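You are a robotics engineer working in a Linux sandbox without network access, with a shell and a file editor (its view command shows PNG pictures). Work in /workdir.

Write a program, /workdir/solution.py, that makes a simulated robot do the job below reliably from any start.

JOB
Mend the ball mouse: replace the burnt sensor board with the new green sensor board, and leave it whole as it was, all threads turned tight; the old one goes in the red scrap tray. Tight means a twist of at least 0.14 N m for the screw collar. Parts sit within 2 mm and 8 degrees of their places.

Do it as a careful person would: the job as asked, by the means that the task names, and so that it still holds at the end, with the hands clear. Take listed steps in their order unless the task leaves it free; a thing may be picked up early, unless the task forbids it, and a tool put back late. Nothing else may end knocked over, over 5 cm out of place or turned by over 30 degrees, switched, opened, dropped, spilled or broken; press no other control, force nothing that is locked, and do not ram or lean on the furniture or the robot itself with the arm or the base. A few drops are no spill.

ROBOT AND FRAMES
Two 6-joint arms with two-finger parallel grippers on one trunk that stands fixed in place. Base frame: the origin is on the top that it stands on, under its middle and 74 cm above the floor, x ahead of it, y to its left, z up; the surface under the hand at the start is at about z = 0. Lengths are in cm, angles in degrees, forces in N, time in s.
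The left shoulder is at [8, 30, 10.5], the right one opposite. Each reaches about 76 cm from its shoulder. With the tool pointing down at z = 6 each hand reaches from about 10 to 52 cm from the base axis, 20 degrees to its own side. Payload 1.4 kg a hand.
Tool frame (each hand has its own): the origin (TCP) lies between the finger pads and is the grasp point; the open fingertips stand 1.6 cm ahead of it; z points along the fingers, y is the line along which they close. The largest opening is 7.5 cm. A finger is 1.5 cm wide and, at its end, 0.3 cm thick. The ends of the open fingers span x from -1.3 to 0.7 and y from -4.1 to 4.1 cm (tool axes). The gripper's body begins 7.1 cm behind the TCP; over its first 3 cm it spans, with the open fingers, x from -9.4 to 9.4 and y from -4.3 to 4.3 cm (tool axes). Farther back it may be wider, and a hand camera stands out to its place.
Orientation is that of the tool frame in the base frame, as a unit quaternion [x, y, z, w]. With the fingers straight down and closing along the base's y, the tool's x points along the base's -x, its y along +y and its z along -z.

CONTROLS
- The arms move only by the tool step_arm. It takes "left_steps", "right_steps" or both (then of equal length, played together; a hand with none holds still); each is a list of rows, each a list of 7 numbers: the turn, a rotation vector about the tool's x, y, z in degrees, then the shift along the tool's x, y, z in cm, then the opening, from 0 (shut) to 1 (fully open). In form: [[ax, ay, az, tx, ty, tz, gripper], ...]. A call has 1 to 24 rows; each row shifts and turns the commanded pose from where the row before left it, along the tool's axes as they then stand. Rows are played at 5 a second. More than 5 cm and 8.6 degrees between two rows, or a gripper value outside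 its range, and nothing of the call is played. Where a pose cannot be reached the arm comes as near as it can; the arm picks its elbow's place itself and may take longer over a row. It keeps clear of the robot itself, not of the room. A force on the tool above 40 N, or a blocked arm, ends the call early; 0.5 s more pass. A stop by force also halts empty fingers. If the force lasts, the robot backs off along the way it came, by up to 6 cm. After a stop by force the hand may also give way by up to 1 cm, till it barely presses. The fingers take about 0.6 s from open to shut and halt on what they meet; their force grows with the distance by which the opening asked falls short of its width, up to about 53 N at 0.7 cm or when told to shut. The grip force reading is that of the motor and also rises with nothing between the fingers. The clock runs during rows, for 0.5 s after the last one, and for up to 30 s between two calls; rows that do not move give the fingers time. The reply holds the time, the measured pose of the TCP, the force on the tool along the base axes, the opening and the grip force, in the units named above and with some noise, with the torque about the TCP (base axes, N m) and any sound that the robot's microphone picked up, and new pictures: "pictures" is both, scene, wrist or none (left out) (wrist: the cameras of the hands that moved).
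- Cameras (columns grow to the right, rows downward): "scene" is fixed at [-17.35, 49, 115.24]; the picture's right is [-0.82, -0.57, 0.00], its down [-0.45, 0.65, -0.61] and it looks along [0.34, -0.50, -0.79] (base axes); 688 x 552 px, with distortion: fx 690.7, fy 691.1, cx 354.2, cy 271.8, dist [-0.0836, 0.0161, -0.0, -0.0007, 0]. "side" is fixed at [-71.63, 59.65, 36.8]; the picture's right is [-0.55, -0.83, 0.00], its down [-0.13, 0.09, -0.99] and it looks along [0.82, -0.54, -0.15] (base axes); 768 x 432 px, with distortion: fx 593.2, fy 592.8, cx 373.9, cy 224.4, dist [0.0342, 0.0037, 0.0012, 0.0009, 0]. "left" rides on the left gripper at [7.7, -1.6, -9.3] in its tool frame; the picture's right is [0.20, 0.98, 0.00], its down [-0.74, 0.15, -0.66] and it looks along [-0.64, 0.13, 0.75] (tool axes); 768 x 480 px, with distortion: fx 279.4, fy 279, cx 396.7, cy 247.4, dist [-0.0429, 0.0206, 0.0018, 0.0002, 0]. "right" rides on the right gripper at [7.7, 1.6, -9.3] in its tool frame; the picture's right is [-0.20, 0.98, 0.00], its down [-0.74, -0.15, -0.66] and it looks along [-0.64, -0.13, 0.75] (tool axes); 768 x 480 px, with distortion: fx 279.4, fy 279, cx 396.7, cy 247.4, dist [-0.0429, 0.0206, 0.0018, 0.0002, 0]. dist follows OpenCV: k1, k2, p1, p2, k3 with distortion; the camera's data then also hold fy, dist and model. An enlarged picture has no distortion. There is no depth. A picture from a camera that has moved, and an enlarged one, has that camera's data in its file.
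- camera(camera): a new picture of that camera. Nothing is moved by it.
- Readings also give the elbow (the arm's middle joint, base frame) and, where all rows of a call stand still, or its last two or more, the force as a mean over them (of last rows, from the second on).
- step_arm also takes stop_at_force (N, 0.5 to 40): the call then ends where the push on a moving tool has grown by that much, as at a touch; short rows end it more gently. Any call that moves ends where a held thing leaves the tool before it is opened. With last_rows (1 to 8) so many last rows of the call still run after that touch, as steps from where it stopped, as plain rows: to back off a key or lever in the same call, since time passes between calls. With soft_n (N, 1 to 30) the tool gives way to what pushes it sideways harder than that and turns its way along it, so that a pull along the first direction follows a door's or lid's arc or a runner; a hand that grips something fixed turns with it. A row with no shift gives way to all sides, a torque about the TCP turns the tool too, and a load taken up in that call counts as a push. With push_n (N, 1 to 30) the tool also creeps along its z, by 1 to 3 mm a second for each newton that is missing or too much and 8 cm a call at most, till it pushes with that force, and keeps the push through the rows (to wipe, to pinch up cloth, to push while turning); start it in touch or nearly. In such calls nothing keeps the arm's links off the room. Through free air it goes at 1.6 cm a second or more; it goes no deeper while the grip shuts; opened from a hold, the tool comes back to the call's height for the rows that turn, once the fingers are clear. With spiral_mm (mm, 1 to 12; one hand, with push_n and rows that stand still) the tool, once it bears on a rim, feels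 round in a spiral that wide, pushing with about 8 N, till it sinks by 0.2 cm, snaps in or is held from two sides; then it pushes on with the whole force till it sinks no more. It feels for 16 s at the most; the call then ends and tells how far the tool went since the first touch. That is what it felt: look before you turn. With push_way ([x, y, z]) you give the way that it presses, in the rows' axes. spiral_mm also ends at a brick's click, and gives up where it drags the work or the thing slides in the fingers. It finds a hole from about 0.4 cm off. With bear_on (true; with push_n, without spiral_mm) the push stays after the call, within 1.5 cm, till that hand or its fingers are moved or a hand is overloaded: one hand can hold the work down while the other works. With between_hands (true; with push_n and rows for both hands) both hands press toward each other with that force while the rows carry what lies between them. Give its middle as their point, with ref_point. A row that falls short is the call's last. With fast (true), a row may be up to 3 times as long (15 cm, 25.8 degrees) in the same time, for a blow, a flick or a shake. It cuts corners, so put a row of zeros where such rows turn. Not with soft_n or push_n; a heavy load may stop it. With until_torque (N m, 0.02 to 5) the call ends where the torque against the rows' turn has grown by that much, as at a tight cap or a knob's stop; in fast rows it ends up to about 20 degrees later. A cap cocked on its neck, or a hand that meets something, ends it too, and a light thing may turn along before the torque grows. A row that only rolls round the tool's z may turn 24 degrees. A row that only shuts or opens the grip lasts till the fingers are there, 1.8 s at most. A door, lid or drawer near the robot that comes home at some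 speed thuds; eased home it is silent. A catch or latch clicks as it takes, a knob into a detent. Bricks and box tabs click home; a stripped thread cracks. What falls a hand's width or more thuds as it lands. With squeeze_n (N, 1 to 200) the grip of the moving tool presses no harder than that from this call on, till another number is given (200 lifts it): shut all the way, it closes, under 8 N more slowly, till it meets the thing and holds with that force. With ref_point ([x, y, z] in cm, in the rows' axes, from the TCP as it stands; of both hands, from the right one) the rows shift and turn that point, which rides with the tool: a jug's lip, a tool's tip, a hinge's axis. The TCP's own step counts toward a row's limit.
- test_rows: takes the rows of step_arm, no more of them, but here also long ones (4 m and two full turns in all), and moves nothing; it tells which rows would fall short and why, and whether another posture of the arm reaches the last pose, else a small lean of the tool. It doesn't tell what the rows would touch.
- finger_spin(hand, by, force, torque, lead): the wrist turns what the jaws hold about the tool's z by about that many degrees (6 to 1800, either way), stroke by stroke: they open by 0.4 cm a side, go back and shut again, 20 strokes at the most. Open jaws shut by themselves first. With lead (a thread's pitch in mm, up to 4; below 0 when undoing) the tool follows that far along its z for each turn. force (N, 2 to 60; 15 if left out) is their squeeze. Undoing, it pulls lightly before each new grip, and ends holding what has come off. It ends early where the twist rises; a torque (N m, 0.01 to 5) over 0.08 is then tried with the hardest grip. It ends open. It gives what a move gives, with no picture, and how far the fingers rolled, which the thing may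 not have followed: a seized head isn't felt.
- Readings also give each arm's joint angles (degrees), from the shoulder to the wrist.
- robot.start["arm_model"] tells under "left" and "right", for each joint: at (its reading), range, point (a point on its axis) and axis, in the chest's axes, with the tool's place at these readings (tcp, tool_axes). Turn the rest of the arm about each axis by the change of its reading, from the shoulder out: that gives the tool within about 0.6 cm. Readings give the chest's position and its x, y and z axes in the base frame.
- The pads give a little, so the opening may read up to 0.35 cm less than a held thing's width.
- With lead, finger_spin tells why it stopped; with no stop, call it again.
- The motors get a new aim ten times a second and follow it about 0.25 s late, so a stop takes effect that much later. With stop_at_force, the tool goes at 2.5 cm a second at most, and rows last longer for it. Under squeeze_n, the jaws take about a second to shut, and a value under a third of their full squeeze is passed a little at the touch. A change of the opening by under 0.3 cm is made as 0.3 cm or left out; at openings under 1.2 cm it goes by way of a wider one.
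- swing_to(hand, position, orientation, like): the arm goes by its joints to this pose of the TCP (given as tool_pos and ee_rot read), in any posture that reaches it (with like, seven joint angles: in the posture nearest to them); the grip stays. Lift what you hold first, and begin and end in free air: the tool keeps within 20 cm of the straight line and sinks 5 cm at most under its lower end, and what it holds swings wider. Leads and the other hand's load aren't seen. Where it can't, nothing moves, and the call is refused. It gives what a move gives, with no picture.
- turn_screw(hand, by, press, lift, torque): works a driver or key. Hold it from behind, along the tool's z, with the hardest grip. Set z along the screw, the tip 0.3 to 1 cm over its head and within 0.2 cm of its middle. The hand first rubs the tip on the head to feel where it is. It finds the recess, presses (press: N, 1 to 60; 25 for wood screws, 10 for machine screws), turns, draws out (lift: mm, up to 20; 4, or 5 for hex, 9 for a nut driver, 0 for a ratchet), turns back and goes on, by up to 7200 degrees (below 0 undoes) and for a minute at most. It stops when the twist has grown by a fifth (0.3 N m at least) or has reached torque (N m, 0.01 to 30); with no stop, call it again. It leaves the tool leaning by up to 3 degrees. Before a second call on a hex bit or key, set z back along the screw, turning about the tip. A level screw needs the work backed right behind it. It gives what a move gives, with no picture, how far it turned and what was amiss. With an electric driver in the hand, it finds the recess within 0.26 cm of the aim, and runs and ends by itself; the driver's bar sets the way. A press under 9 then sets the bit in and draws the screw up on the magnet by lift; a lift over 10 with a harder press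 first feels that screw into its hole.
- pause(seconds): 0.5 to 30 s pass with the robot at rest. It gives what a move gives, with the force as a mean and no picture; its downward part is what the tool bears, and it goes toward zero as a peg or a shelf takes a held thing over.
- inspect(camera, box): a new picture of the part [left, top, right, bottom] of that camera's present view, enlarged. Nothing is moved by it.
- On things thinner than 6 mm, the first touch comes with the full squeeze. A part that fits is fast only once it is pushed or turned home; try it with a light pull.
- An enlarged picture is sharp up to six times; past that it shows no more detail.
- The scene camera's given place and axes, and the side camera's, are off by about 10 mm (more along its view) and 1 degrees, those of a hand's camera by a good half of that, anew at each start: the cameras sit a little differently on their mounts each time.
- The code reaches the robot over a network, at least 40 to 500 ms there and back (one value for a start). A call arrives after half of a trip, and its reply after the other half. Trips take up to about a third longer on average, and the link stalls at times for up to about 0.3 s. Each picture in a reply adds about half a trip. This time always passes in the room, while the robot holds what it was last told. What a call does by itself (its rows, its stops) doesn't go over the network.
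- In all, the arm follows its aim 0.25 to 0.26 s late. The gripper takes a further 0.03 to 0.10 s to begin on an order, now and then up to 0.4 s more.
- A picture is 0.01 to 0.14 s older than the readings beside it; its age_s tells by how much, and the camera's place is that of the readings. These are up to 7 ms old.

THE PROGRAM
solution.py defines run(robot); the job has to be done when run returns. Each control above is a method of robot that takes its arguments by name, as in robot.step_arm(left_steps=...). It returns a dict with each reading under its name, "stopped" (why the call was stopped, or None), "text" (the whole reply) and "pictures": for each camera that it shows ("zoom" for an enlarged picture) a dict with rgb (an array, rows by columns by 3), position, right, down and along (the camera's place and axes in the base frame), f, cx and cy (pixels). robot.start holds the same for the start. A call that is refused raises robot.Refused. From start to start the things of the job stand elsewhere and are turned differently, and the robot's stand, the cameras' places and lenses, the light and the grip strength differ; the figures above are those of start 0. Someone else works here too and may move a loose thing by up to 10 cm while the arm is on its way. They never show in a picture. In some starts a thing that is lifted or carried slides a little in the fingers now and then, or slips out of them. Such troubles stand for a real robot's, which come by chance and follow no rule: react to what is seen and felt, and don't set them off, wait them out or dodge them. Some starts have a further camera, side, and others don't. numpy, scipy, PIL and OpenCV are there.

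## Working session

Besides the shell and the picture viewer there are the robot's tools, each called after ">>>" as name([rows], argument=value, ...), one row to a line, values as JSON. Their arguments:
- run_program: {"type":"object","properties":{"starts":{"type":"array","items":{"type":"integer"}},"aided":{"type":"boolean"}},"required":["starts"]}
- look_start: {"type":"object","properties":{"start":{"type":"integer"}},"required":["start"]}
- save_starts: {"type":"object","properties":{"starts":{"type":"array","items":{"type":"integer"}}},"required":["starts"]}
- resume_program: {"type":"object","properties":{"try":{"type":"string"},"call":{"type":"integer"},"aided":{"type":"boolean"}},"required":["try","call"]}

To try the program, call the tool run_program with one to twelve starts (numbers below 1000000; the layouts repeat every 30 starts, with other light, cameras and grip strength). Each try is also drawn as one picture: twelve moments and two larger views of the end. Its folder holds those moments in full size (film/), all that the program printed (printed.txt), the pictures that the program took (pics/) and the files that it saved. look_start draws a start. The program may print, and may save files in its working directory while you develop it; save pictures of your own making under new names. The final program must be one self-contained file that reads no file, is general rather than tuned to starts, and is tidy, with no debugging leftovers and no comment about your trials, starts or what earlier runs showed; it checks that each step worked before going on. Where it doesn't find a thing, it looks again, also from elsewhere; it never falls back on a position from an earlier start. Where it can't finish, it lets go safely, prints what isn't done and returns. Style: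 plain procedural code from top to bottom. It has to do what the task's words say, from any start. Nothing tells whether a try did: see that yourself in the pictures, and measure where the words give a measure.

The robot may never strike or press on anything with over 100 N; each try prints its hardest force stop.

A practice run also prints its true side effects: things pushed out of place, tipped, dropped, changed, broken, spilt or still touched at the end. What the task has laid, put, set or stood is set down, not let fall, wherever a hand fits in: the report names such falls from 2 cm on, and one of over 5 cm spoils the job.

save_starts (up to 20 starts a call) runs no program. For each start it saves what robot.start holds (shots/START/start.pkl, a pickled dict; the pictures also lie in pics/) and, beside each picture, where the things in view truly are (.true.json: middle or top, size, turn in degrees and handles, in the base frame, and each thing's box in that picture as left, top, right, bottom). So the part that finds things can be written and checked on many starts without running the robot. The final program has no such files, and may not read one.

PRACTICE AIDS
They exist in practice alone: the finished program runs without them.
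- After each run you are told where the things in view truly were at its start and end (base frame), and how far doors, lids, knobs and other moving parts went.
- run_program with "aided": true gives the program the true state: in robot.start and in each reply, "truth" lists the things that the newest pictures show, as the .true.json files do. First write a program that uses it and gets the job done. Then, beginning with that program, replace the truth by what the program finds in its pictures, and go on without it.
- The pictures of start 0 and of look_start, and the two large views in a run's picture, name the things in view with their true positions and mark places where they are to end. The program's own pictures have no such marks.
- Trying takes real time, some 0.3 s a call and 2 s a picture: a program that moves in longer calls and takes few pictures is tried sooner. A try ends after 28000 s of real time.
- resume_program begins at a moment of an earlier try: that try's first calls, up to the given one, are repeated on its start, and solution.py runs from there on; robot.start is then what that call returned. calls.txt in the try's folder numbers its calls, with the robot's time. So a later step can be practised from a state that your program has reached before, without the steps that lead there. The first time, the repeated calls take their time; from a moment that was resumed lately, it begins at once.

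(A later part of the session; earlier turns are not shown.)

View /workdir/pics/m.png

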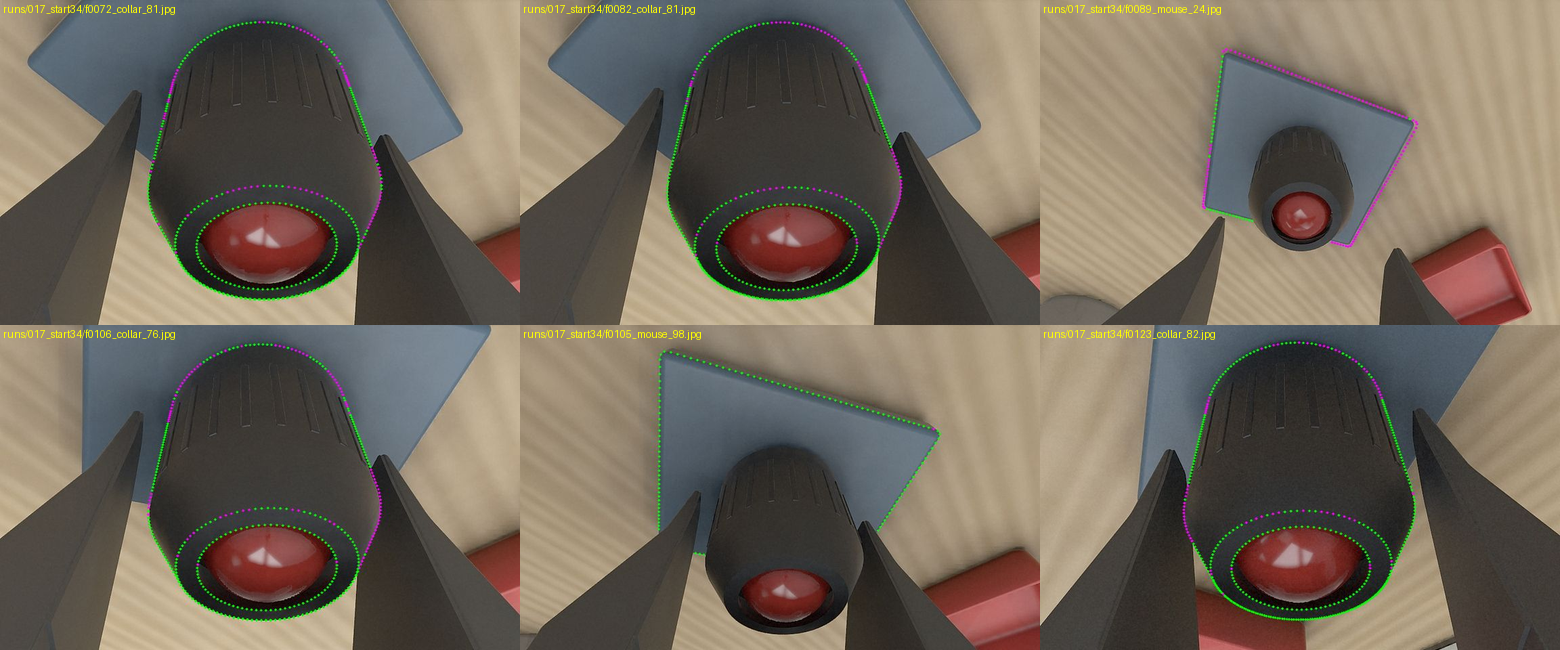

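```bash
cd /workdir && wc -l dev/p*.py && cat dev/p1.py
```

```text
  365 dev/p1.py
  449 dev/p2.py
  445 dev/p3.py
  396 dev/p3_v1.py
 1655 total
"""Mend the ball mouse: swap its burnt sensor board for the green one.

The mouse is a stack on a threaded boss: board, lens, bearing cup, ball, screw collar.
Things are found with the hand cameras, by colour first and then by fitting their outlines.
Poses are 4 x 4 matrices in the base frame; lengths are in cm and angles in degrees.
"""
import cv2
import numpy as np
from scipy.spatial import ConvexHull


class Retry(Exception):
    """A part slipped, was missed or did not go in; the step can be begun again."""


class Stuck(Exception):
    """The job cannot be finished."""


# ---------------------------------------------------------------- geometry

def turn(vector):
    return cv2.Rodrigues(np.radians(np.asarray(vector, float)))[0]


def angles(rotation):
    return np.degrees(cv2.Rodrigues(np.ascontiguousarray(rotation))[0].ravel())


def pose(rotation=(0, 0, 0), place=(0, 0, 0)):
    T = np.eye(4)
    T[:3, :3] = turn(rotation) if np.ndim(rotation) == 1 else rotation
    T[:3, 3] = place
    return T


def inverse(T):
    return pose(T[:3, :3].T, -T[:3, :3].T @ T[:3, 3])


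def apply(T, points):
    return np.asarray(points, float) @ T[:3, :3].T + T[:3, 3]


def raised(T, height):
    return pose(place=(0, 0, height)) @ T


def spun(T, angle):
    return T @ pose((0, 0, angle))


def heading(vector):
    return np.degrees(np.arctan2(vector[1], vector[0]))


def wrap(angle, period=360):
    return (angle + period / 2) % period - period / 2


def lean(T):
    return np.degrees(np.arccos(np.clip(T[2, 2], -1, 1)))


def difference(goal, T):
    return np.r_[angles(goal[:3, :3] @ T[:3, :3].T), goal[:3, 3] - T[:3, 3]]


def downward(yaw, tilt=0):
    """Tool axes with the fingers down, the camera facing yaw and the tips tilted that way."""
    return turn((0, 0, yaw)) @ turn((0, -tilt, 0)) @ np.diag([-1.0, 1, -1])


def circle(radius, z, x=0, count=48):
    a = np.arange(count) * 2 * np.pi / count
    return np.c_[x + radius * np.cos(a), radius * np.sin(a), np.full(count, z)]


def lathe(*profile, count=48):
    return np.vstack([circle(radius, z, count=count) for radius, z in profile])


def sphere(radius, z, count):
    steps = np.linspace(0, np.pi, count + 1)
    return lathe(*zip(radius * np.sin(steps), z + radius * np.cos(steps)), count=2 * count)


def oblong(length, width, z, x=0, y=0):
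    return np.array([[x + a * length / 2, y + b * width / 2, z]
                     for a, b in ((1, 1), (-1, 1), (-1, -1), (1, -1))])


def rounded(length, width, z, rounding):
    corners = oblong(length - 2 * rounding, width - 2 * rounding, z)
    return (corners[:, None] + circle(rounding, 0, count=24)).reshape(-1, 3)


def block(length, width, foot, top, rounding):
    r = rounding
    corners = np.vstack([oblong(length - 2 * r, width - 2 * r, z) for z in (foot + r, top - r)])
    return (corners[:, None] + sphere(r, 0, 8)).reshape(-1, 3)


def faces(points):
    return np.unique(ConvexHull(points).equations.round(4), axis=0)


# ---------------------------------------------------------------- the things

# An edge is (points, colour weights): the weighted colour rises across it, going outward.
# Points that lie in one plane are a line on the thing; others stand for their silhouette.
DARK, LIGHT, ANY = (.33, .33, .33), (-.33, -.33, -.33), (0, 0, 0)
BLUE, RED, YELLOW = (.5, 0, -.5), (-.6, .3, .3), (-.3, -.3, .6)
GREEN, NOT_GREEN, GOLD = (.4, -.7, .3), (-.4, .7, -.3), (-.8, .4, 0)

PLATE = block(12.02, 10, .97, 1.57, .25)
BOSS = lathe((1.83, 2.31), (1.83, 2.75))
DISC = lathe((1.66, 0), (1.66, .16))
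CHIP = block(1.6, 1.2, .16, .87, .04)
PADS = [oblong(.32, .175, .25, x, y) for x in (-.4, .4) for y in (-1.258, 1.258)]
LENS = block(2.1, 1.9, 0, 1.065, .04)
CUP = lathe((2.416, 0), (2.416, 3.715))
BALL = sphere(1.65, 1.7, 16)
COLLAR = lathe((2.975, 0), (2.975, 4.37), (2.105, 5.9))
TRAY = np.vstack([rounded(10.9, 9, .55, .87), rounded(11, 8.97, 2.68, .8)])

# radius, height: bulk.  colour, area: its patch in a picture (cm2).  keyed: its yaw matters.
# turns: how freely a fit may turn it about x, y and z.  margin: what a picture shows round it.
# seat: height of its foot in the mouse; home: how far above that it counts as seated.
# ledges: heights over the seat at which it has to pass an edge.
# width, tip, squeeze: the grip's width, the height of the fingertips over its foot, and the force.
KEYED, ROUND = dict(keyed=True, turns=(3, 3, 6), margin=0), dict(keyed=False, turns=(3, 3, .1), margin=0)
BOARD = dict(KEYED, solids=[DISC, CHIP], radius=1.7, height=.87,
             seat=3.29, ledges=[.55], home=.15, width=1.2, tip=.47, squeeze=20)
THINGS = {
    'mouse': dict(KEYED, edges=[(PLATE, BLUE), (circle(2.505, 2.31), ANY), (BOSS, DARK)], solids=[BOSS],
                  radius=7.8, height=1.6, colour='blue', area=(30, 220)),
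    'tray': dict(KEYED, edges=[(TRAY, RED), (rounded(10.55, 8.5, 2.68, .65), DARK)], solids=[],
                 radius=7.1, height=2.8, colour='red', area=(40, 220)),
    'ring': dict(ROUND, edges=[(lathe((2, 0), (2, .58)), DARK), (circle(1.2, .58), ANY)], solids=[],
                 radius=2, height=.6, colour='dark', area=(4, 22)),
    'burnt board': dict(BOARD, edges=[(DISC, ANY), (circle(.205, .87), LIGHT)]
                        + [(pad, LIGHT) for pad in PADS], colour='dark', area=(1.5, 16)),
    'green board': dict(BOARD, edges=[(DISC, GREEN), (CHIP, NOT_GREEN), (circle(.205, .87), LIGHT)]
                        + [(pad, GOLD) for pad in PADS], colour='green', area=(1.5, 14)),
    'lens': dict(KEYED, edges=[(LENS, YELLOW), (circle(.397, 1.07), DARK)], solids=[LENS],
                 radius=1.42, height=1.07, colour='yellow', area=(1.5, 12),
                 seat=3.45, ledges=[.71], home=.15, width=1.9, tip=.4, squeeze=20),
    'cup': dict(ROUND, edges=[(CUP, ANY), (circle(2.416, 3.715), (0, 0, -1)), (circle(1.71, 3.715), ANY),
                              (circle(.796, 2.81), ANY)], solids=[],
                radius=2.42, height=3.7, colour='white', area=(6, 60),
                seat=2.3, ledges=[1.15, .45], home=.2, width=4.84, tip=1.6, squeeze=20),
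    'ball': dict(ROUND, edges=[(BALL, RED)], solids=[], turns=(.01, .01, .01), margin=9,
                 radius=1.7, height=3.4, colour='red', area=(4, 22),
                 seat=5.05, ledges=[], home=.5, width=3.4, tip=1.25, squeeze=25),
    'collar': dict(ROUND, edges=[(COLLAR, DARK), (circle(2.105, 5.9), ANY), (circle(1.617, 5.9), ANY)],
                   solids=[], radius=2.98, height=5.9, colour='dark', area=(18, 110),
                   seat=1.65, ledges=[4.35, .66], home=.6, width=5.95, tip=1.35, squeeze=30),
}
for thing in THINGS.values():
    thing['solids'] = [(faces(piece), np.eye(4)) for piece in thing['solids']]

# The parts' bodies, each of which may hide those before it.
BODIES = {'burnt board': [DISC, CHIP], 'green board': [DISC, CHIP], 'lens': [LENS],
          'cup': [CUP], 'collar': [COLLAR], 'ball': [sphere(1.7, 1.7, 6)]}
BODIES = {name: [faces(piece) for piece in pieces] for name, pieces in BODIES.items()}

LANDMARKS = ('mouse', 'tray', 'ring')
PIN_TOP = 3.85
FULL_GAP = 7.5
PLAY = 1.2     # how much wider than a part the fingers open
TIGHT = .28    # the twist (N m) that only the collar's seat can give
FINGERTIP = np.array([.1, 0, 1.6])
JOINTS = (0, 1, 3, 4, 5, 6)
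SIDE = {'left': 1, 'right': -1}
ROBOT_COLUMNS = [(0, 0, 6, 99), (6, 30, 6, 99), (6, -30, 6, 99)]
CELLS = np.mgrid[8:58, -52:53, 0:1].reshape(3, -1).T.astype(float)
LOOKOUTS = ((20, 22, 0), (20, 5, -10), (28, 18, -60), (27, 34, 10), (20, 12, 50))

ROOM = {}      # the robot, its readings, and which cells of the table were seen and are bare
ARMS = {}      # for each hand: its kinematics, errors, camera and what it holds
PLACES = {}    # for each thing: its pose as last seen
STACK = {}     # for each part in the mouse: its pose in the mouse's frame


def finger(gap, side):
    """The blade of one finger, in the tool frame."""
    tip = [[x, y, 1.6] for x in (.7, -.42) for y in (0, .28)]
    root = [[x, y, -1.2] for x in (.7, -2.9) for y in (.05, .82)]
    return (np.array(tip + root) + [0, gap / 2, 0]) * [1, side, 1]


def finger_root(gap, side):
    low = [[x, y, -1.2] for x in (.7, -4.5) for y in (.05, .82)]
    high = [[x, y, -5] for x in (.7, -9.4) for y in (.3, 3)]
    return (np.array(low + high) + [0, gap / 2, 0]) * [1, side, 1]


# ---------------------------------------------------------------- outlines in pictures

def project(picture, points):
    x, y = points[..., 0] / points[..., 2], points[..., 1] / points[..., 2]
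    k1, k2, p1, p2, k3 = picture.get('dist', np.zeros(5))
    r = x * x + y * y
    s = 1 + r * (k1 + r * (k2 + r * k3))
    u = x * s + 2 * p1 * x * y + p2 * (r + 2 * x * x)
    v = y * s + 2 * p2 * x * y + p1 * (r + 2 * y * y)
    return np.stack([u * picture['f'] + picture['cx'],
                     v * picture.get('fy', picture['f']) + picture['cy']], -1)


def ray(picture, pixel):
    lens = np.array([[picture['f'], 0, picture['cx']],
                     [0, picture.get('fy', picture['f']), picture['cy']], [0, 0, 1.0]])
    flat = cv2.undistortPoints(np.array([[pixel]], float), lens,
                               np.array(picture.get('dist', np.zeros(5)), float))
    direction = np.r_[flat.ravel(), 1]
    return direction / np.linalg.norm(direction)


def hidden(solid, eye, points, margin):
    """Whether the lines of sight from the eye to the points pass through a convex solid."""
    start = solid[:, :3] @ eye + solid[:, 3] - margin
    slope = (points - eye) @ solid[:, :3].T
    crossing = -start / np.where(slope == 0, 1e-12, slope)
    return np.where(slope < 0, crossing, 0).max(1) < np.where(slope >= 0, crossing, 1).min(1).clip(max=1)


def visible(picture, T, points, screens):
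    """Which points of a thing at T (camera frame) show; screens are (solid, pose, margin)."""
    seen = apply(T, points)
    ahead = seen[:, 2] > .4 * np.linalg.norm(seen, axis=1)
    pixels = project(picture, np.where(ahead[:, None], seen, [0, 0, 1]))
    shown = ahead & (pixels > 3).all(1) & (pixels < np.array(picture['rgb'].shape[1::-1]) - 4).all(1)
    for solid, at, margin in screens:
        back = inverse(at)
        shown &= ~hidden(solid, back[:3, 3], apply(back, seen), margin)
    return shown


def edge_points(picture, thing, T, screens):
    """Visible points on a thing's edges, their outward normals in the picture and their weights."""
    points, normals, weights = [], [], []
    for shape, weight in thing['edges']:
        flat = project(picture, apply(T, shape))
        loop = shape[ConvexHull(flat).vertices]
        sides = np.roll(loop, -1, 0) - loop
        lengths = np.linalg.norm(sides, axis=1)
        ends = np.r_[0, np.cumsum(lengths)]
        count = int(max(10, ends[-1] / (.05 + .025 * thing['radius'])))
        steps = (np.arange(count) + .5) * ends[-1] / count
        i = np.searchsorted(ends, steps) - 1
        way = sides[i] / lengths[i, None]
        on = loop[i] + way * (steps - ends[i])[:, None]
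        along = project(picture, apply(T, on + way * 1e-3)) - project(picture, apply(T, on))
        along /= np.linalg.norm(along, axis=1)[:, None] + 1e-12
        points.append(on)
        normals.append(np.c_[along[:, 1], -along[:, 0]])
        weights.append(np.tile(weight, (count, 1)))
    points, normals, weights = map(np.concatenate, (points, normals, weights))
    own = [(solid, T @ at, -.02) for solid, at in thing['solids']]
    shown = visible(picture, T, points, own + screens) & (points[:, 2] > thing.get('above', -99))
    return points[shown], normals[shown], weights[shown]


def nearest_edges(picture, pixels, normals, weights, reach):
    """For each pixel: how far along its normal the best edge lies, and that edge's contrast."""
    if 'soft' not in picture:
        picture['soft'] = cv2.GaussianBlur(picture['rgb'].astype(np.float32), (0, 0), .8)
    steps = np.arange(-reach - 4, reach + 5)
    profile = 0
    for aside in (-2, 0, 2):
        at = pixels[:, None] + normals[:, None] * steps[:, None] + aside * normals[:, None, ::-1] * [-1, 1]
        profile = profile + cv2.remap(picture['soft'], at.astype(np.float32), None,
                                      cv2.INTER_LINEAR, borderMode=cv2.BORDER_REPLICATE) / 3
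    slope = profile[:, 2:] - profile[:, :-2]
    rise = slope / (profile[:, 1:-1] + 25)
    contrast = np.where(weights.any(1)[:, None], np.einsum('nsc,nc->ns', rise, weights),
                        np.linalg.norm(rise, axis=2) / 1.7)
    here = contrast[:, 3:-3]
    peaks = np.where((here >= contrast[:, 2:-4]) & (here >= contrast[:, 4:-2]), here, 0)
    rows = np.arange(len(pixels))
    best = (peaks * np.exp(-.5 * (steps[4:-4] / reach) ** 2)).argmax(1)
    steepness = np.linalg.norm(slope, axis=2)
    top = best + 1 + steepness[rows[:, None], best[:, None] + np.arange(1, 6)].argmax(1)
    a, b, c = (steepness[rows, top + k] for k in (-1, 0, 1))
    return top - reach - 3 + np.clip((a - c) / (2 * (a - 2 * b + c) - 1e-9), -1, 1), peaks[rows, best]


def nudged(T, change, pivot):
    rotation = turn(change[:3])
    return T @ pose(rotation, pivot - rotation @ pivot + change[3:])


def fit(picture, thing, T, screens, spread):
    """Refine a thing's pose in the camera frame; also give the share of its edges that were found."""
    pivot = np.array([0, 0, thing['height'] / 2])
    stiffness = np.asarray(spread, float) ** -2
    change = np.zeros(6)
    for reach in (16, 8, 4, 3):
        points, normals, weights = edge_points(picture, thing, nudged(T, change, pivot), screens)
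        if len(points) < 25:
            return T, 0

        def pixels(trial):
            return project(picture, apply(nudged(T, trial, pivot), points))

        start = pixels(change)
        offset, contrast = nearest_edges(picture, start, normals, weights, reach)
        trust = np.clip(contrast / .02 - 1, 0, 1)
        slopes = np.stack([((pixels(change + e * 1e-4) - start) * normals).sum(1) / 1e-4
                           for e in np.eye(6)], 1)
        for cutoff in np.geomspace(reach * 1.5, max(1.5, reach / 4), 6):
            miss = ((pixels(change) - start) * normals).sum(1) - offset
            weight = trust * np.clip(1 - (miss / cutoff) ** 2, 0, 1) ** 2 / max(1, reach / 4) ** 2
            change = change - np.linalg.solve(slopes.T @ (slopes * weight[:, None]) + np.diag(stiffness),
                                              slopes.T @ (weight * miss) + stiffness * change)
    return nudged(T, change, pivot), np.mean((np.abs(miss) < 1.5) & (trust > .3))


def hunt(picture, thing, T, screens, span, yaws):
    """Slide, scale and turn a thing's outline over the picture to where it matches best."""
    pivot = np.array([0, 0, thing['height'] / 2])
    middle = apply(T, pivot)
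    distance = np.linalg.norm(middle)
    scale = picture['f'] / middle[2]
    shrink = max(1, thing['radius'] * scale / 32)
    n = int(span * scale / shrink) + 1
    small = cv2.resize(picture['rgb'], None, fx=1 / shrink, fy=1 / shrink, interpolation=cv2.INTER_AREA)
    small = cv2.GaussianBlur(small.astype(np.float32), (0, 0), 1)
    slopes = [np.pad(g / (small + 25), ((n + 2, n + 2), (n + 2, n + 2), (0, 0)))
              for g in np.gradient(small, axis=(1, 0))]
    tinted = {weight: [g @ np.float32(weight if any(weight) else DARK) for g in slopes]
              for _, weight in thing['edges']}
    depths = int(span / distance / .035)
    best, found = -1, T
    for yaw in yaws:
        for depth in 1 + .035 * np.arange(-depths, depths + 1):
            trial = pose(place=middle * (depth - 1)) @ spun(T, yaw)
            points, normals, weights = edge_points(picture, thing, trial, screens)
            corners = ((project(picture, apply(trial, points)) + .5) / shrink + 1.5).round().astype(int)
            match = np.zeros((2 * n + 1, 2 * n + 1), np.float32)
            for (u, v), normal, weight in zip(corners, normals.astype(np.float32), weights):
                window = np.s_[v:v + 2 * n + 1, u:u + 2 * n + 1]
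                across, down = tinted[tuple(weight)]
                rise = np.tanh((across[window] * normal[0] + down[window] * normal[1]) / .05)
                match += rise if weight.any() else np.abs(rise) / 2
            match /= len(points) + 10
            if match.max() > best:
                v, u = np.unravel_index(match.argmax(), match.shape)
                way = ray(picture, project(picture, middle) + shrink * np.array([u - n, v - n]))
                best, found = match.max(), pose(place=(way * distance - middle) * depth) @ trial
    return found


def colours(picture, gain):
    """Masks of the colours in a picture; the gain makes the table's wood read (1.5, 1.25, 0.9)."""
    r, g, b = np.log(cv2.GaussianBlur(picture['rgb'].astype(np.float32), (0, 0), 1) * gain + .05).transpose(2, 0, 1)
    return {'wood': (np.abs(r - g - .18) < .12) & (np.abs(g - b - .33) < .17) & (g > -.65),
            'blue': (b - r > .15) & (g > -.7),
            'green': (g - r > .35) & (g - b > .1),
            'red': r - g > .6,
            'yellow': (g - b > .65) & (r - g < .35),
            'white': (np.abs(r - b) < .25) & (g > -.1),
            'dark': (np.maximum(r, g) < -.35) & (g - r < .3)}
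```

```bash
cd /workdir && cat dev/p2.py
```

```text
# ---------------------------------------------------------------- the arms

def chain(hand, joints):
    """The tool's pose at these joint angles, and how each joint turns and shifts it."""
    arm = ARMS[hand]
    T, axes, points = arm['chest'], [], []
    for axis, point, angle in zip(arm['axes'], arm['points'], joints - arm['zero']):
        axes.append(T[:3, :3] @ axis)
        points.append(apply(T, point))
        rotation = turn(axis * angle)
        T = T @ pose(rotation, point - rotation @ point)
    T = T @ arm['tool']
    return T, np.vstack([np.transpose(axes), np.radians(np.cross(axes, T[:3, 3] - points)).T])


def corrected(hand, joints, errors=None):
    """Like chain, for where the tool truly is: with joint offsets, sag and the tool's own offset."""
    errors = ARMS[hand]['errors'] if errors is None else errors
    shoulder, elbow = np.radians([joints[1], joints[1] + joints[2] - 90])
    sag = [0, errors[6] * np.sin(shoulder), errors[7] * np.cos(elbow), 0, 0, 0]
    T, slopes = chain(hand, joints + errors[:6] + sag)
    return T @ pose(errors[8:11], errors[11:14]), slopes


def solve(model, hand, goal, joints):
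    """Joint angles that put the tool at the goal, and how far they stay from their limits."""
    for _ in range(15):
        T, slopes = model(hand, joints)
        step = np.linalg.lstsq(slopes, difference(goal, T), rcond=None)[0]
        joints = joints + step / max(1, np.abs(step).max() / 25)
        if np.abs(step).max() < .02:
            low, high = ARMS[hand]['limits']
            return joints, min((joints - low).min(), (high - joints).min())
    return joints, -99


def bearing(hand, place):
    return heading(place[:2] - [6, 30 * SIDE[hand]])


def posture(hand, goal):
    outward = bearing(hand, goal[:3, 3])
    roll = wrap(heading(-goal[:3, 0]) - outward)
    return solve(corrected, hand, goal, np.array([-outward * SIDE[hand], 20, 90, 70, 90, roll * SIDE[hand]]))


def leaning_posture(hand, goal):
    """The posture for the goal, with the tool leaning outward as far as the wrist needs."""
    axis = turn((0, 0, bearing(hand, goal[:3, 3]))) @ [0, -1, 0]
    for tilt in range(0, 45, 2):
        joints, slack = posture(hand, pose(turn(axis * tilt) @ goal[:3, :3], goal[:3, 3]))
        if slack > 2:
            return joints
    raise Retry('a place is out of reach')


def tool(hand):
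    return corrected(hand, ARMS[hand]['joints'])[0]


def eye(hand):
    return tool(hand) @ ARMS[hand]['mount']


def reading(hand, name):
    return np.array(ROOM['readings'][hand + '_' + name], float)


def read_pose(hand):
    *vector, w = reading(hand, 'ee_rot')
    size = np.linalg.norm(vector)
    return pose(np.array(vector) / size * np.degrees(2 * np.arctan2(size, w)), reading(hand, 'tool_pos'))


def note(reply):
    ROOM['readings'].update(reply)
    for hand, arm in ARMS.items():
        arm['joints'] = solve(chain, hand, read_pose(hand), reading(hand, 'joint angles')[list(JOINTS)])[0]


def lost(hand):
    """Whether the part that the hand held is no longer between its fingers."""
    name = ARMS[hand]['holds']
    return name is not None and reading(hand, 'finger_gap') < THINGS[name]['width'] * .8 - .2


def play(hand, rows, **options):
    """Play rows of turn and shift; give the reason if they were stopped."""
    arm = ARMS[hand]
    rows = [[*map(float, row), arm['gap'] / FULL_GAP] for row in rows]
    for first in range(0, len(rows), 24):
        reply = ROOM['robot'].step_arm(**{hand + '_steps': rows[first:first + 24]}, **options)
        note(reply)
        if reply['stopped']:
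            break
    if lost(hand):
        raise Retry('the %s slipped out' % arm['holds'])
    return reply['stopped']


def steps_between(hand, first, last, count):
    poses = [chain(hand, joints)[0] for joints in np.linspace(first, last, count + 1)]
    steps = [inverse(a) @ b for a, b in zip(poses, poses[1:])]
    return np.array([np.r_[angles(step[:3, :3]), step[:3, 3]] for step in steps])


def follow(hand, postures, stride=2.5, **options):
    """Go through the postures, each joint moving evenly between them."""
    rows = []
    for first, last in zip([ARMS[hand]['joints']] + postures, postures):
        sizes = np.linalg.norm(steps_between(hand, first, last, 6).reshape(6, 2, 3), axis=2)
        rows.extend(steps_between(hand, first, last, int((6 * sizes / [7.5, stride]).max()) + 1))
    return play(hand, rows, **options)


def move(hand, goal, within=None, stride=1.5):
    """Move the tool straight to the goal; with within, correct until it rests that near."""
    for _ in range(6 if within else 1):
        start = tool(hand)
        way = difference(goal, start)
        count = int(np.linalg.norm(way[3:]) / 3) + 1
        stops = [pose(turn(way[:3] * part) @ start[:3, :3], start[:3, 3] + way[3:] * part)
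                 for part in np.arange(1, count + 1) / count]
        if follow(hand, [leaning_posture(hand, stop) for stop in stops], stride):
            raise Retry('the %s hand met something' % hand)
        if within and np.linalg.norm(difference(goal, tool(hand))[3:]) < within:
            return


def open_hand(hand, gap):
    ARMS[hand].update(holds=None, gap=float(min(gap, FULL_GAP)))
    play(hand, [np.zeros(6)])


def shut_hand(hand, squeeze):
    ARMS[hand]['gap'] = 0.0
    play(hand, [np.zeros(6)], squeeze_n=squeeze)


def columns(skip=()):
    """The known things as upright cylinders: x, y, radius, top."""
    found = [(*T[:2, 3], THINGS[name]['radius'], max(T[2, 3], 0) + THINGS[name]['height'])
             for name, T in PLACES.items() if name not in skip]
    if 'mouse' in PLACES and 'mouse' not in skip:
        found.append((*PLACES['mouse'][:2, 3], 2.5, PIN_TOP))
    return np.array(found + ROOM['stands']).reshape(-1, 4)


def obstacles(skip=()):
    """The known things, the robot, and whatever else stands on the table, taken to be tall."""
    strange = CELLS[ROOM['seen'] & ~ROOM['bare'], :2]
    return np.vstack([columns(skip), ROBOT_COLUMNS, np.c_[strange, np.tile([.5, 99], (len(strange), 1))]])


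def clearance(points, cylinders):
    """For each point, its distance from the nearest cylinder."""
    apart = np.linalg.norm(points[:, None, :2] - cylinders[:, :2], axis=2) - cylinders[:, 2]
    return np.maximum(apart, points[:, None, 2] - cylinders[:, 3]).min(1, initial=99)


def gripper_points(gap):
    fingers = [part(gap, side) for part in (finger, finger_root) for side in (-1, 1)]
    body = np.mgrid[-9.4:9.4:5j, -4.3:4.3:3j, -7.1:-7.1:1j].reshape(3, -1).T
    return np.vstack(fingers + [body])


def swing(hand, goal):
    """Carry the tool to the goal, no higher than it takes to pass over the things on the way."""
    arm, start = ARMS[hand], tool(hand)
    points = gripper_points(arm['gap'])
    lowest = min(start[2, 3], goal[2, 3])
    if arm['holds']:
        points = np.vstack([points, apply(arm['grasp'], circle(THINGS[arm['holds']]['radius'], 0, count=8))])
    elif np.linalg.norm((goal - start)[:2, 3]) > 4:
        lowest = max(lowest, 9)
    things = columns([arm['holds']]) + [0, 0, 1.5, 0]
    for height in np.arange(lowest, max(lowest, 16) + 1):
        ends = [raised(T, max(0, height - T[2, 3])) for T in (start, goal)]
        first, last = (leaning_posture(hand, T) for T in ends)
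        swept = [apply(corrected(hand, joints)[0], points) for joints in np.linspace(first, last, 14)]
        if clearance(np.vstack(swept), things).min() > 1.3:
            break
    if ends[0][2, 3] > start[2, 3] + .2:
        move(hand, ends[0])
    if follow(hand, [last]):
        raise Retry('the %s hand met something' % hand)


def withdraw(hand):
    """Take the hand back to its own side, clear of the work."""
    swing(hand, pose(downward(0), (25, 33 * SIDE[hand], 16)))
    ARMS[hand]['away'] = True


def travel(hand, goal):
    """Bring the hand over the goal, once the other one is out of its way."""
    for other in ARMS:
        if other != hand and not ARMS[other]['away']:
            withdraw(other)
    ARMS[hand]['away'] = False
    swing(hand, goal)


# ---------------------------------------------------------------- seeing

def camera_pose(picture):
    axes = np.array([picture['right'], picture['down'], picture['along']], float).T
    u, _, v = np.linalg.svd(axes)
    return pose(u @ v, picture['position'])


def photograph(hand, middle=None, radius=None):
    """A picture of the hand's camera: its whole view, or enlarged round a point of the base frame."""
    arm = ARMS[hand]
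    if middle is None:
        picture = dict(ROOM['robot'].camera(camera=hand)['pictures'][hand])
    else:
        lens = arm['lens']
        size = np.array(lens['rgb'].shape[1::-1])
        point = apply(inverse(eye(hand)), middle)
        point[2] = max(point[2], .3 * np.linalg.norm(point))
        half = np.clip(radius * lens['f'] * np.linalg.norm(point) / point[2] ** 2, 40, size[1] / 2)
        centre = np.clip(project(lens, point), half, size - half)
        box = [int(value) for value in (*(centre - half), *(centre + half))]
        picture = dict(ROOM['robot'].inspect(camera=hand, box=box)['pictures']['zoom'])
    arm['joints'] = solve(chain, hand, camera_pose(picture) @ inverse(arm['read mount']), arm['joints'])[0]
    return picture


def close_up(hand, thing, T, span):
    half = thing['height'] / 2
    return photograph(hand, apply(T, [0, 0, half]), np.hypot(thing['radius'], half) + thing['margin'] + span)


def screens_for(hand, name):
    """What may hide the named thing from the hand's camera: the fingers and the other parts."""
    arm = ARMS[hand]
    at_tool, at_base = inverse(arm['mount']), inverse(eye(hand))
    gap = reading(hand, 'finger_gap')
    screens = [(faces(part(gap, side)), at_tool, .06) for part in (finger, finger_root) for side in (-1, 1)]
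    order = list(BODIES)
    for other in order[order.index(name) + 1 if name in order else 0:]:
        if other in PLACES and other != arm['holds'] and not (name == 'mouse' and other in STACK):
            screens += [(piece, at_base @ PLACES[other], -.03) for piece in BODIES[other]]
    if arm['holds'] not in (None, name):
        screens += [(piece, at_tool @ arm['grasp'], .12) for piece in BODIES[arm['holds']]]
    return screens


def calibrate(hand):
    """Find where the camera sits from the outline of the fingertips; give the fit's quality."""
    arm = ARMS[hand]
    gap = reading(hand, 'finger_gap')
    tips = dict(edges=[(finger(gap, side), DARK) for side in (-1, 1)], solids=[], above=-.7, radius=2.5, height=1)
    picture = photograph(hand, tool(hand)[:3, 3], 6.5)
    rough = hunt(picture, tips, inverse(arm['read mount']), [], 2.2, [0])
    T, quality = fit(picture, tips, rough, [], (.3, .3, .3, 1, 1, 1))
    if quality > arm['calibrated']:
        arm.update(mount=inverse(T), calibrated=quality)


def learn(hand, name, T):
    """Update the arm's errors (a Kalman filter) from a sighting of a thing that lies on the table."""
    arm = ARMS[hand]
    errors, doubt = arm['errors'], arm['doubt']

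    def misfit(trial):
        seen = corrected(hand, arm['joints'], trial)[0] @ arm['mount'] @ T
        return np.r_[np.degrees(seen[:2, 2]), seen[2, 3], seen[:2, 3] - trial[14:16],
                     wrap(heading(seen[:, 0]) - trial[16], 180)]

    travelled = np.abs(arm['joints'] - arm['learnt at'])
    doubt[:6, :6] += np.diag(.006 + .001 * travelled)
    doubt[14:, 14:] += np.diag([.03, .03, .2]) ** 2
    if name != arm['landmark'] or np.abs(misfit(errors)[3:] / [.5, .5, 1.5]).max() > 1:
        errors[14:] += misfit(errors)[3:]
        doubt[14:], doubt[:, 14:] = 0, 0
        doubt[14:, 14:] = 100 * np.eye(3)
    miss = misfit(errors)
    slopes = np.stack([(misfit(errors + e * 1e-3) - miss) / 1e-3 for e in np.eye(17)], 1)
    noise = [.3, .3, .06, .04, .04, .2] if name == 'mouse' else [2, 2, .25, .15, .15, 50]
    expected = slopes @ doubt @ slopes.T + np.diag(noise) ** 2
    expected *= max(1, miss @ np.linalg.solve(expected, miss) / 16)
    gain = doubt @ slopes.T @ np.linalg.inv(expected)
    errors -= gain @ miss
    doubt -= gain @ slopes @ doubt
    arm.update({'landmark': name, 'learnt at': arm['joints']})


def settle(name, T):
    """Record a thing's pose; the parts in the mouse go along with it."""
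    PLACES[name] = T
    if name == 'mouse':
        PLACES.update({part: T @ seat for part, seat in STACK.items()})
    elif name in STACK:
        STACK[name] = inverse(PLACES['mouse']) @ T


def sight(hand, name, span=.4, guess=None):
    """Measure a thing that lies within span of its last place, or of a guess with unknown yaw."""
    thing = dict(THINGS[name])
    if name == 'mouse':
        thing['solids'] = thing['solids'] + [(piece, seat) for part, seat in STACK.items() for piece in BODIES[part]]
    expected = PLACES[name] if guess is None else guess
    picture = close_up(hand, thing, expected, span)
    T, screens = inverse(eye(hand)) @ expected, screens_for(hand, name)
    if not thing['keyed']:
        yaws = [[0]]
    elif guess is None:
        yaws = [[0] if span < 1 else [-7, 0, 7]]
    else:
        yaws = [range(0, 90, 10), range(90, 180, 10)]
    spread = (*thing['turns'], 1, 1, 1)
    T, quality = max((fit(picture, thing, hunt(picture, thing, T, screens, span, some), screens, spread)
                      for some in yaws), key=lambda result: result[1])
    if quality < .55 or lean(eye(hand) @ T) > (10 if name in LANDMARKS else 25):
        return False
    if name in LANDMARKS:
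        learn(hand, name, T)
    settle(name, eye(hand) @ T)
    return True


def sight_held(hand):
    """Measure how the part sits in the fingers."""
    arm = ARMS[hand]
    thing = THINGS[arm['holds']]
    picture = close_up(hand, thing, tool(hand) @ arm['grasp'], 1)
    screens = screens_for(hand, arm['holds'])
    spread = (*thing['turns'], .5, .5, .5)
    pivot = apply(arm['grasp'], [0, 0, thing['height'] / 2])
    best, found = 0, None
    for pitch in thing['turns'][1] * np.array([0, -3, 3, -6, 6]):
        guess = nudged(inverse(arm['mount']), np.r_[0, pitch, 0, 0, 0, 0], pivot) @ arm['grasp']
        T, quality = fit(picture, thing, hunt(picture, thing, guess, screens, 1, [0]), screens, spread)
        if quality > best:
            best, found = quality, T
        if best > .75:
            break
    if best > .5:
        arm['grasp'] = arm['mount'] @ found
    return best > .5


def overview(hand):
    """The colours in the camera's whole view, without the gripper."""
    arm = ARMS[hand]
    picture = photograph(hand)
    screens = [(solid, at, .4) for solid, at, margin in screens_for(hand, None) if margin > 0]
    shown = visible(picture, inverse(eye(hand)), CELLS, screens)
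    u, v = project(picture, apply(inverse(eye(hand)), CELLS[shown])).round().astype(int).T
    if 'gain' not in arm:
        near = CELLS[shown, 0] < 36
        arm['gain'] = np.float32([1.5, 1.25, .9] / np.median(picture['rgb'][v[near], u[near]], axis=0))
    return dict(picture=picture, masks=colours(picture, arm['gain']), shown=shown, pixels=(v, u), eye=eye(hand))


def chart(view, near=None):
    """Mark the cells of the table that show bare wood; round a place, the new view overrules."""
    shown = view['shown']
    wood = np.zeros(len(CELLS), bool)
    wood[shown] = view['masks']['wood'][view['pixels']]
    for x, y, radius, top in columns([arm['holds'] for arm in ARMS.values()]):
        shown = shown & (np.hypot(*(CELLS[:, :2] - [x, y]).T) > radius + 2)
        bulk = faces(lathe((radius + 1, 0), (radius + 1, top + 1), count=12) + [x, y, 0])
        shown &= ~hidden(bulk, view['eye'][:3, 3], CELLS, 0)
    if near is not None:
        shown = shown & (np.hypot(*(CELLS[:, :2] - near).T) < 7)
        ROOM['bare'][shown] = False
    ROOM['seen'] |= shown
    ROOM['bare'] |= wood


def spot(hand, view, name):
    """Look for a thing among the patches of its colour, the likeliest first."""
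    thing, picture, camera = THINGS[name], view['picture'], view['eye']
    mask = cv2.morphologyEx(view['masks'][thing['colour']].astype(np.uint8), cv2.MORPH_OPEN, np.ones((2, 2)))
    mask = cv2.morphologyEx(mask, cv2.MORPH_CLOSE, np.ones((5, 5)))
    guesses = []
    for outline in cv2.findContours(mask, cv2.RETR_EXTERNAL, cv2.CHAIN_APPROX_SIMPLE)[0]:
        patch = cv2.moments(cv2.convexHull(outline))
        if patch['m00'] < 30:
            continue
        way = ray(picture, (patch['m10'] / patch['m00'], patch['m01'] / patch['m00']))
        fall = max(-(camera[:3, :3] @ way)[2], .01)
        distance = (camera[2, 3] - thing['height'] / 2) / fall
        place = apply(camera, way * distance) * [1, 1, 0]
        area = patch['m00'] * (distance / picture['f']) ** 2 * way[2] ** 3 / fall
        if thing['area'][0] < area < thing['area'][1] and 4 < place[0] < 58 and abs(place[1]) < 52:
            guesses.append(place)
    last = PLACES[name][:3, 3] if name in PLACES else camera[:3, 3]
    guesses = sorted(guesses, key=lambda place: np.linalg.norm((place - last)[:2]))[:4]
    if name in BODIES and name in PLACES:
        guesses.append(apply(PLACES['mouse'], [0, 0, thing['seat'] + .5]))
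    return any(sight(hand, name, 2.5, pose(place=place)) for place in guesses)


def go_to_lookout(hand, lookout):
    x, y, yaw = lookout
    travel(hand, pose(downward(yaw * SIDE[hand]), (x, y * SIDE[hand], 16)))


def search(hand, name):
    """Find a thing that is not where it was: from here, then from the lookouts."""
    STACK.pop(name, None)
    lookers = [hand] + [other for other in ARMS if other != hand and not ARMS[hand]['holds']]
    for looker, lookout in [(hand, None)] + [(looker, lookout) for looker in lookers for lookout in LOOKOUTS]:
        if lookout:
            go_to_lookout(looker, lookout)
        if spot(looker, overview(looker), name):
            break
    else:
        raise Stuck('the %s is not to be found' % name)
    if name in BODIES:
        seat = inverse(PLACES['mouse']) @ PLACES[name]
        if np.hypot(*seat[:2, 3]) < 2 and seat[2, 3] > THINGS[name]['seat'] - .6:
            STACK[name] = seat


def survey():
    """Set up both hands, find the things of the job and chart the free table."""
    wanted = ('mouse', 'ring', 'green board', 'tray')
    for name in ('burnt board', 'lens', 'cup', 'ball', 'collar'):
        STACK[name] = pose(place=(0, 0, THINGS[name]['seat']))
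    for hand in ARMS:
        calibrate(hand)
        withdraw(hand)
    views = []
    for hand in ('right', 'left'):
        for lookout in LOOKOUTS[:2]:
            go_to_lookout(hand, lookout)
            calibrate(hand)
            view = overview(hand)
            if 'mouse' not in PLACES or not sight(hand, 'mouse', 3):
                spot(hand, view, 'mouse')
            for name in wanted[1:]:
                if name not in PLACES:
                    spot(hand, view, name)
            views.append(view)
        if ARMS[hand]['calibrated'] < .5:
            raise Stuck('the %s camera does not show the fingers' % hand)
    for name in wanted:
        if name not in PLACES:
            search('left', name)
    ROOM['stands'].append((*PLACES['green board'][:2, 3], 3.6, 1.2))
    for view in views:
        chart(view)
```

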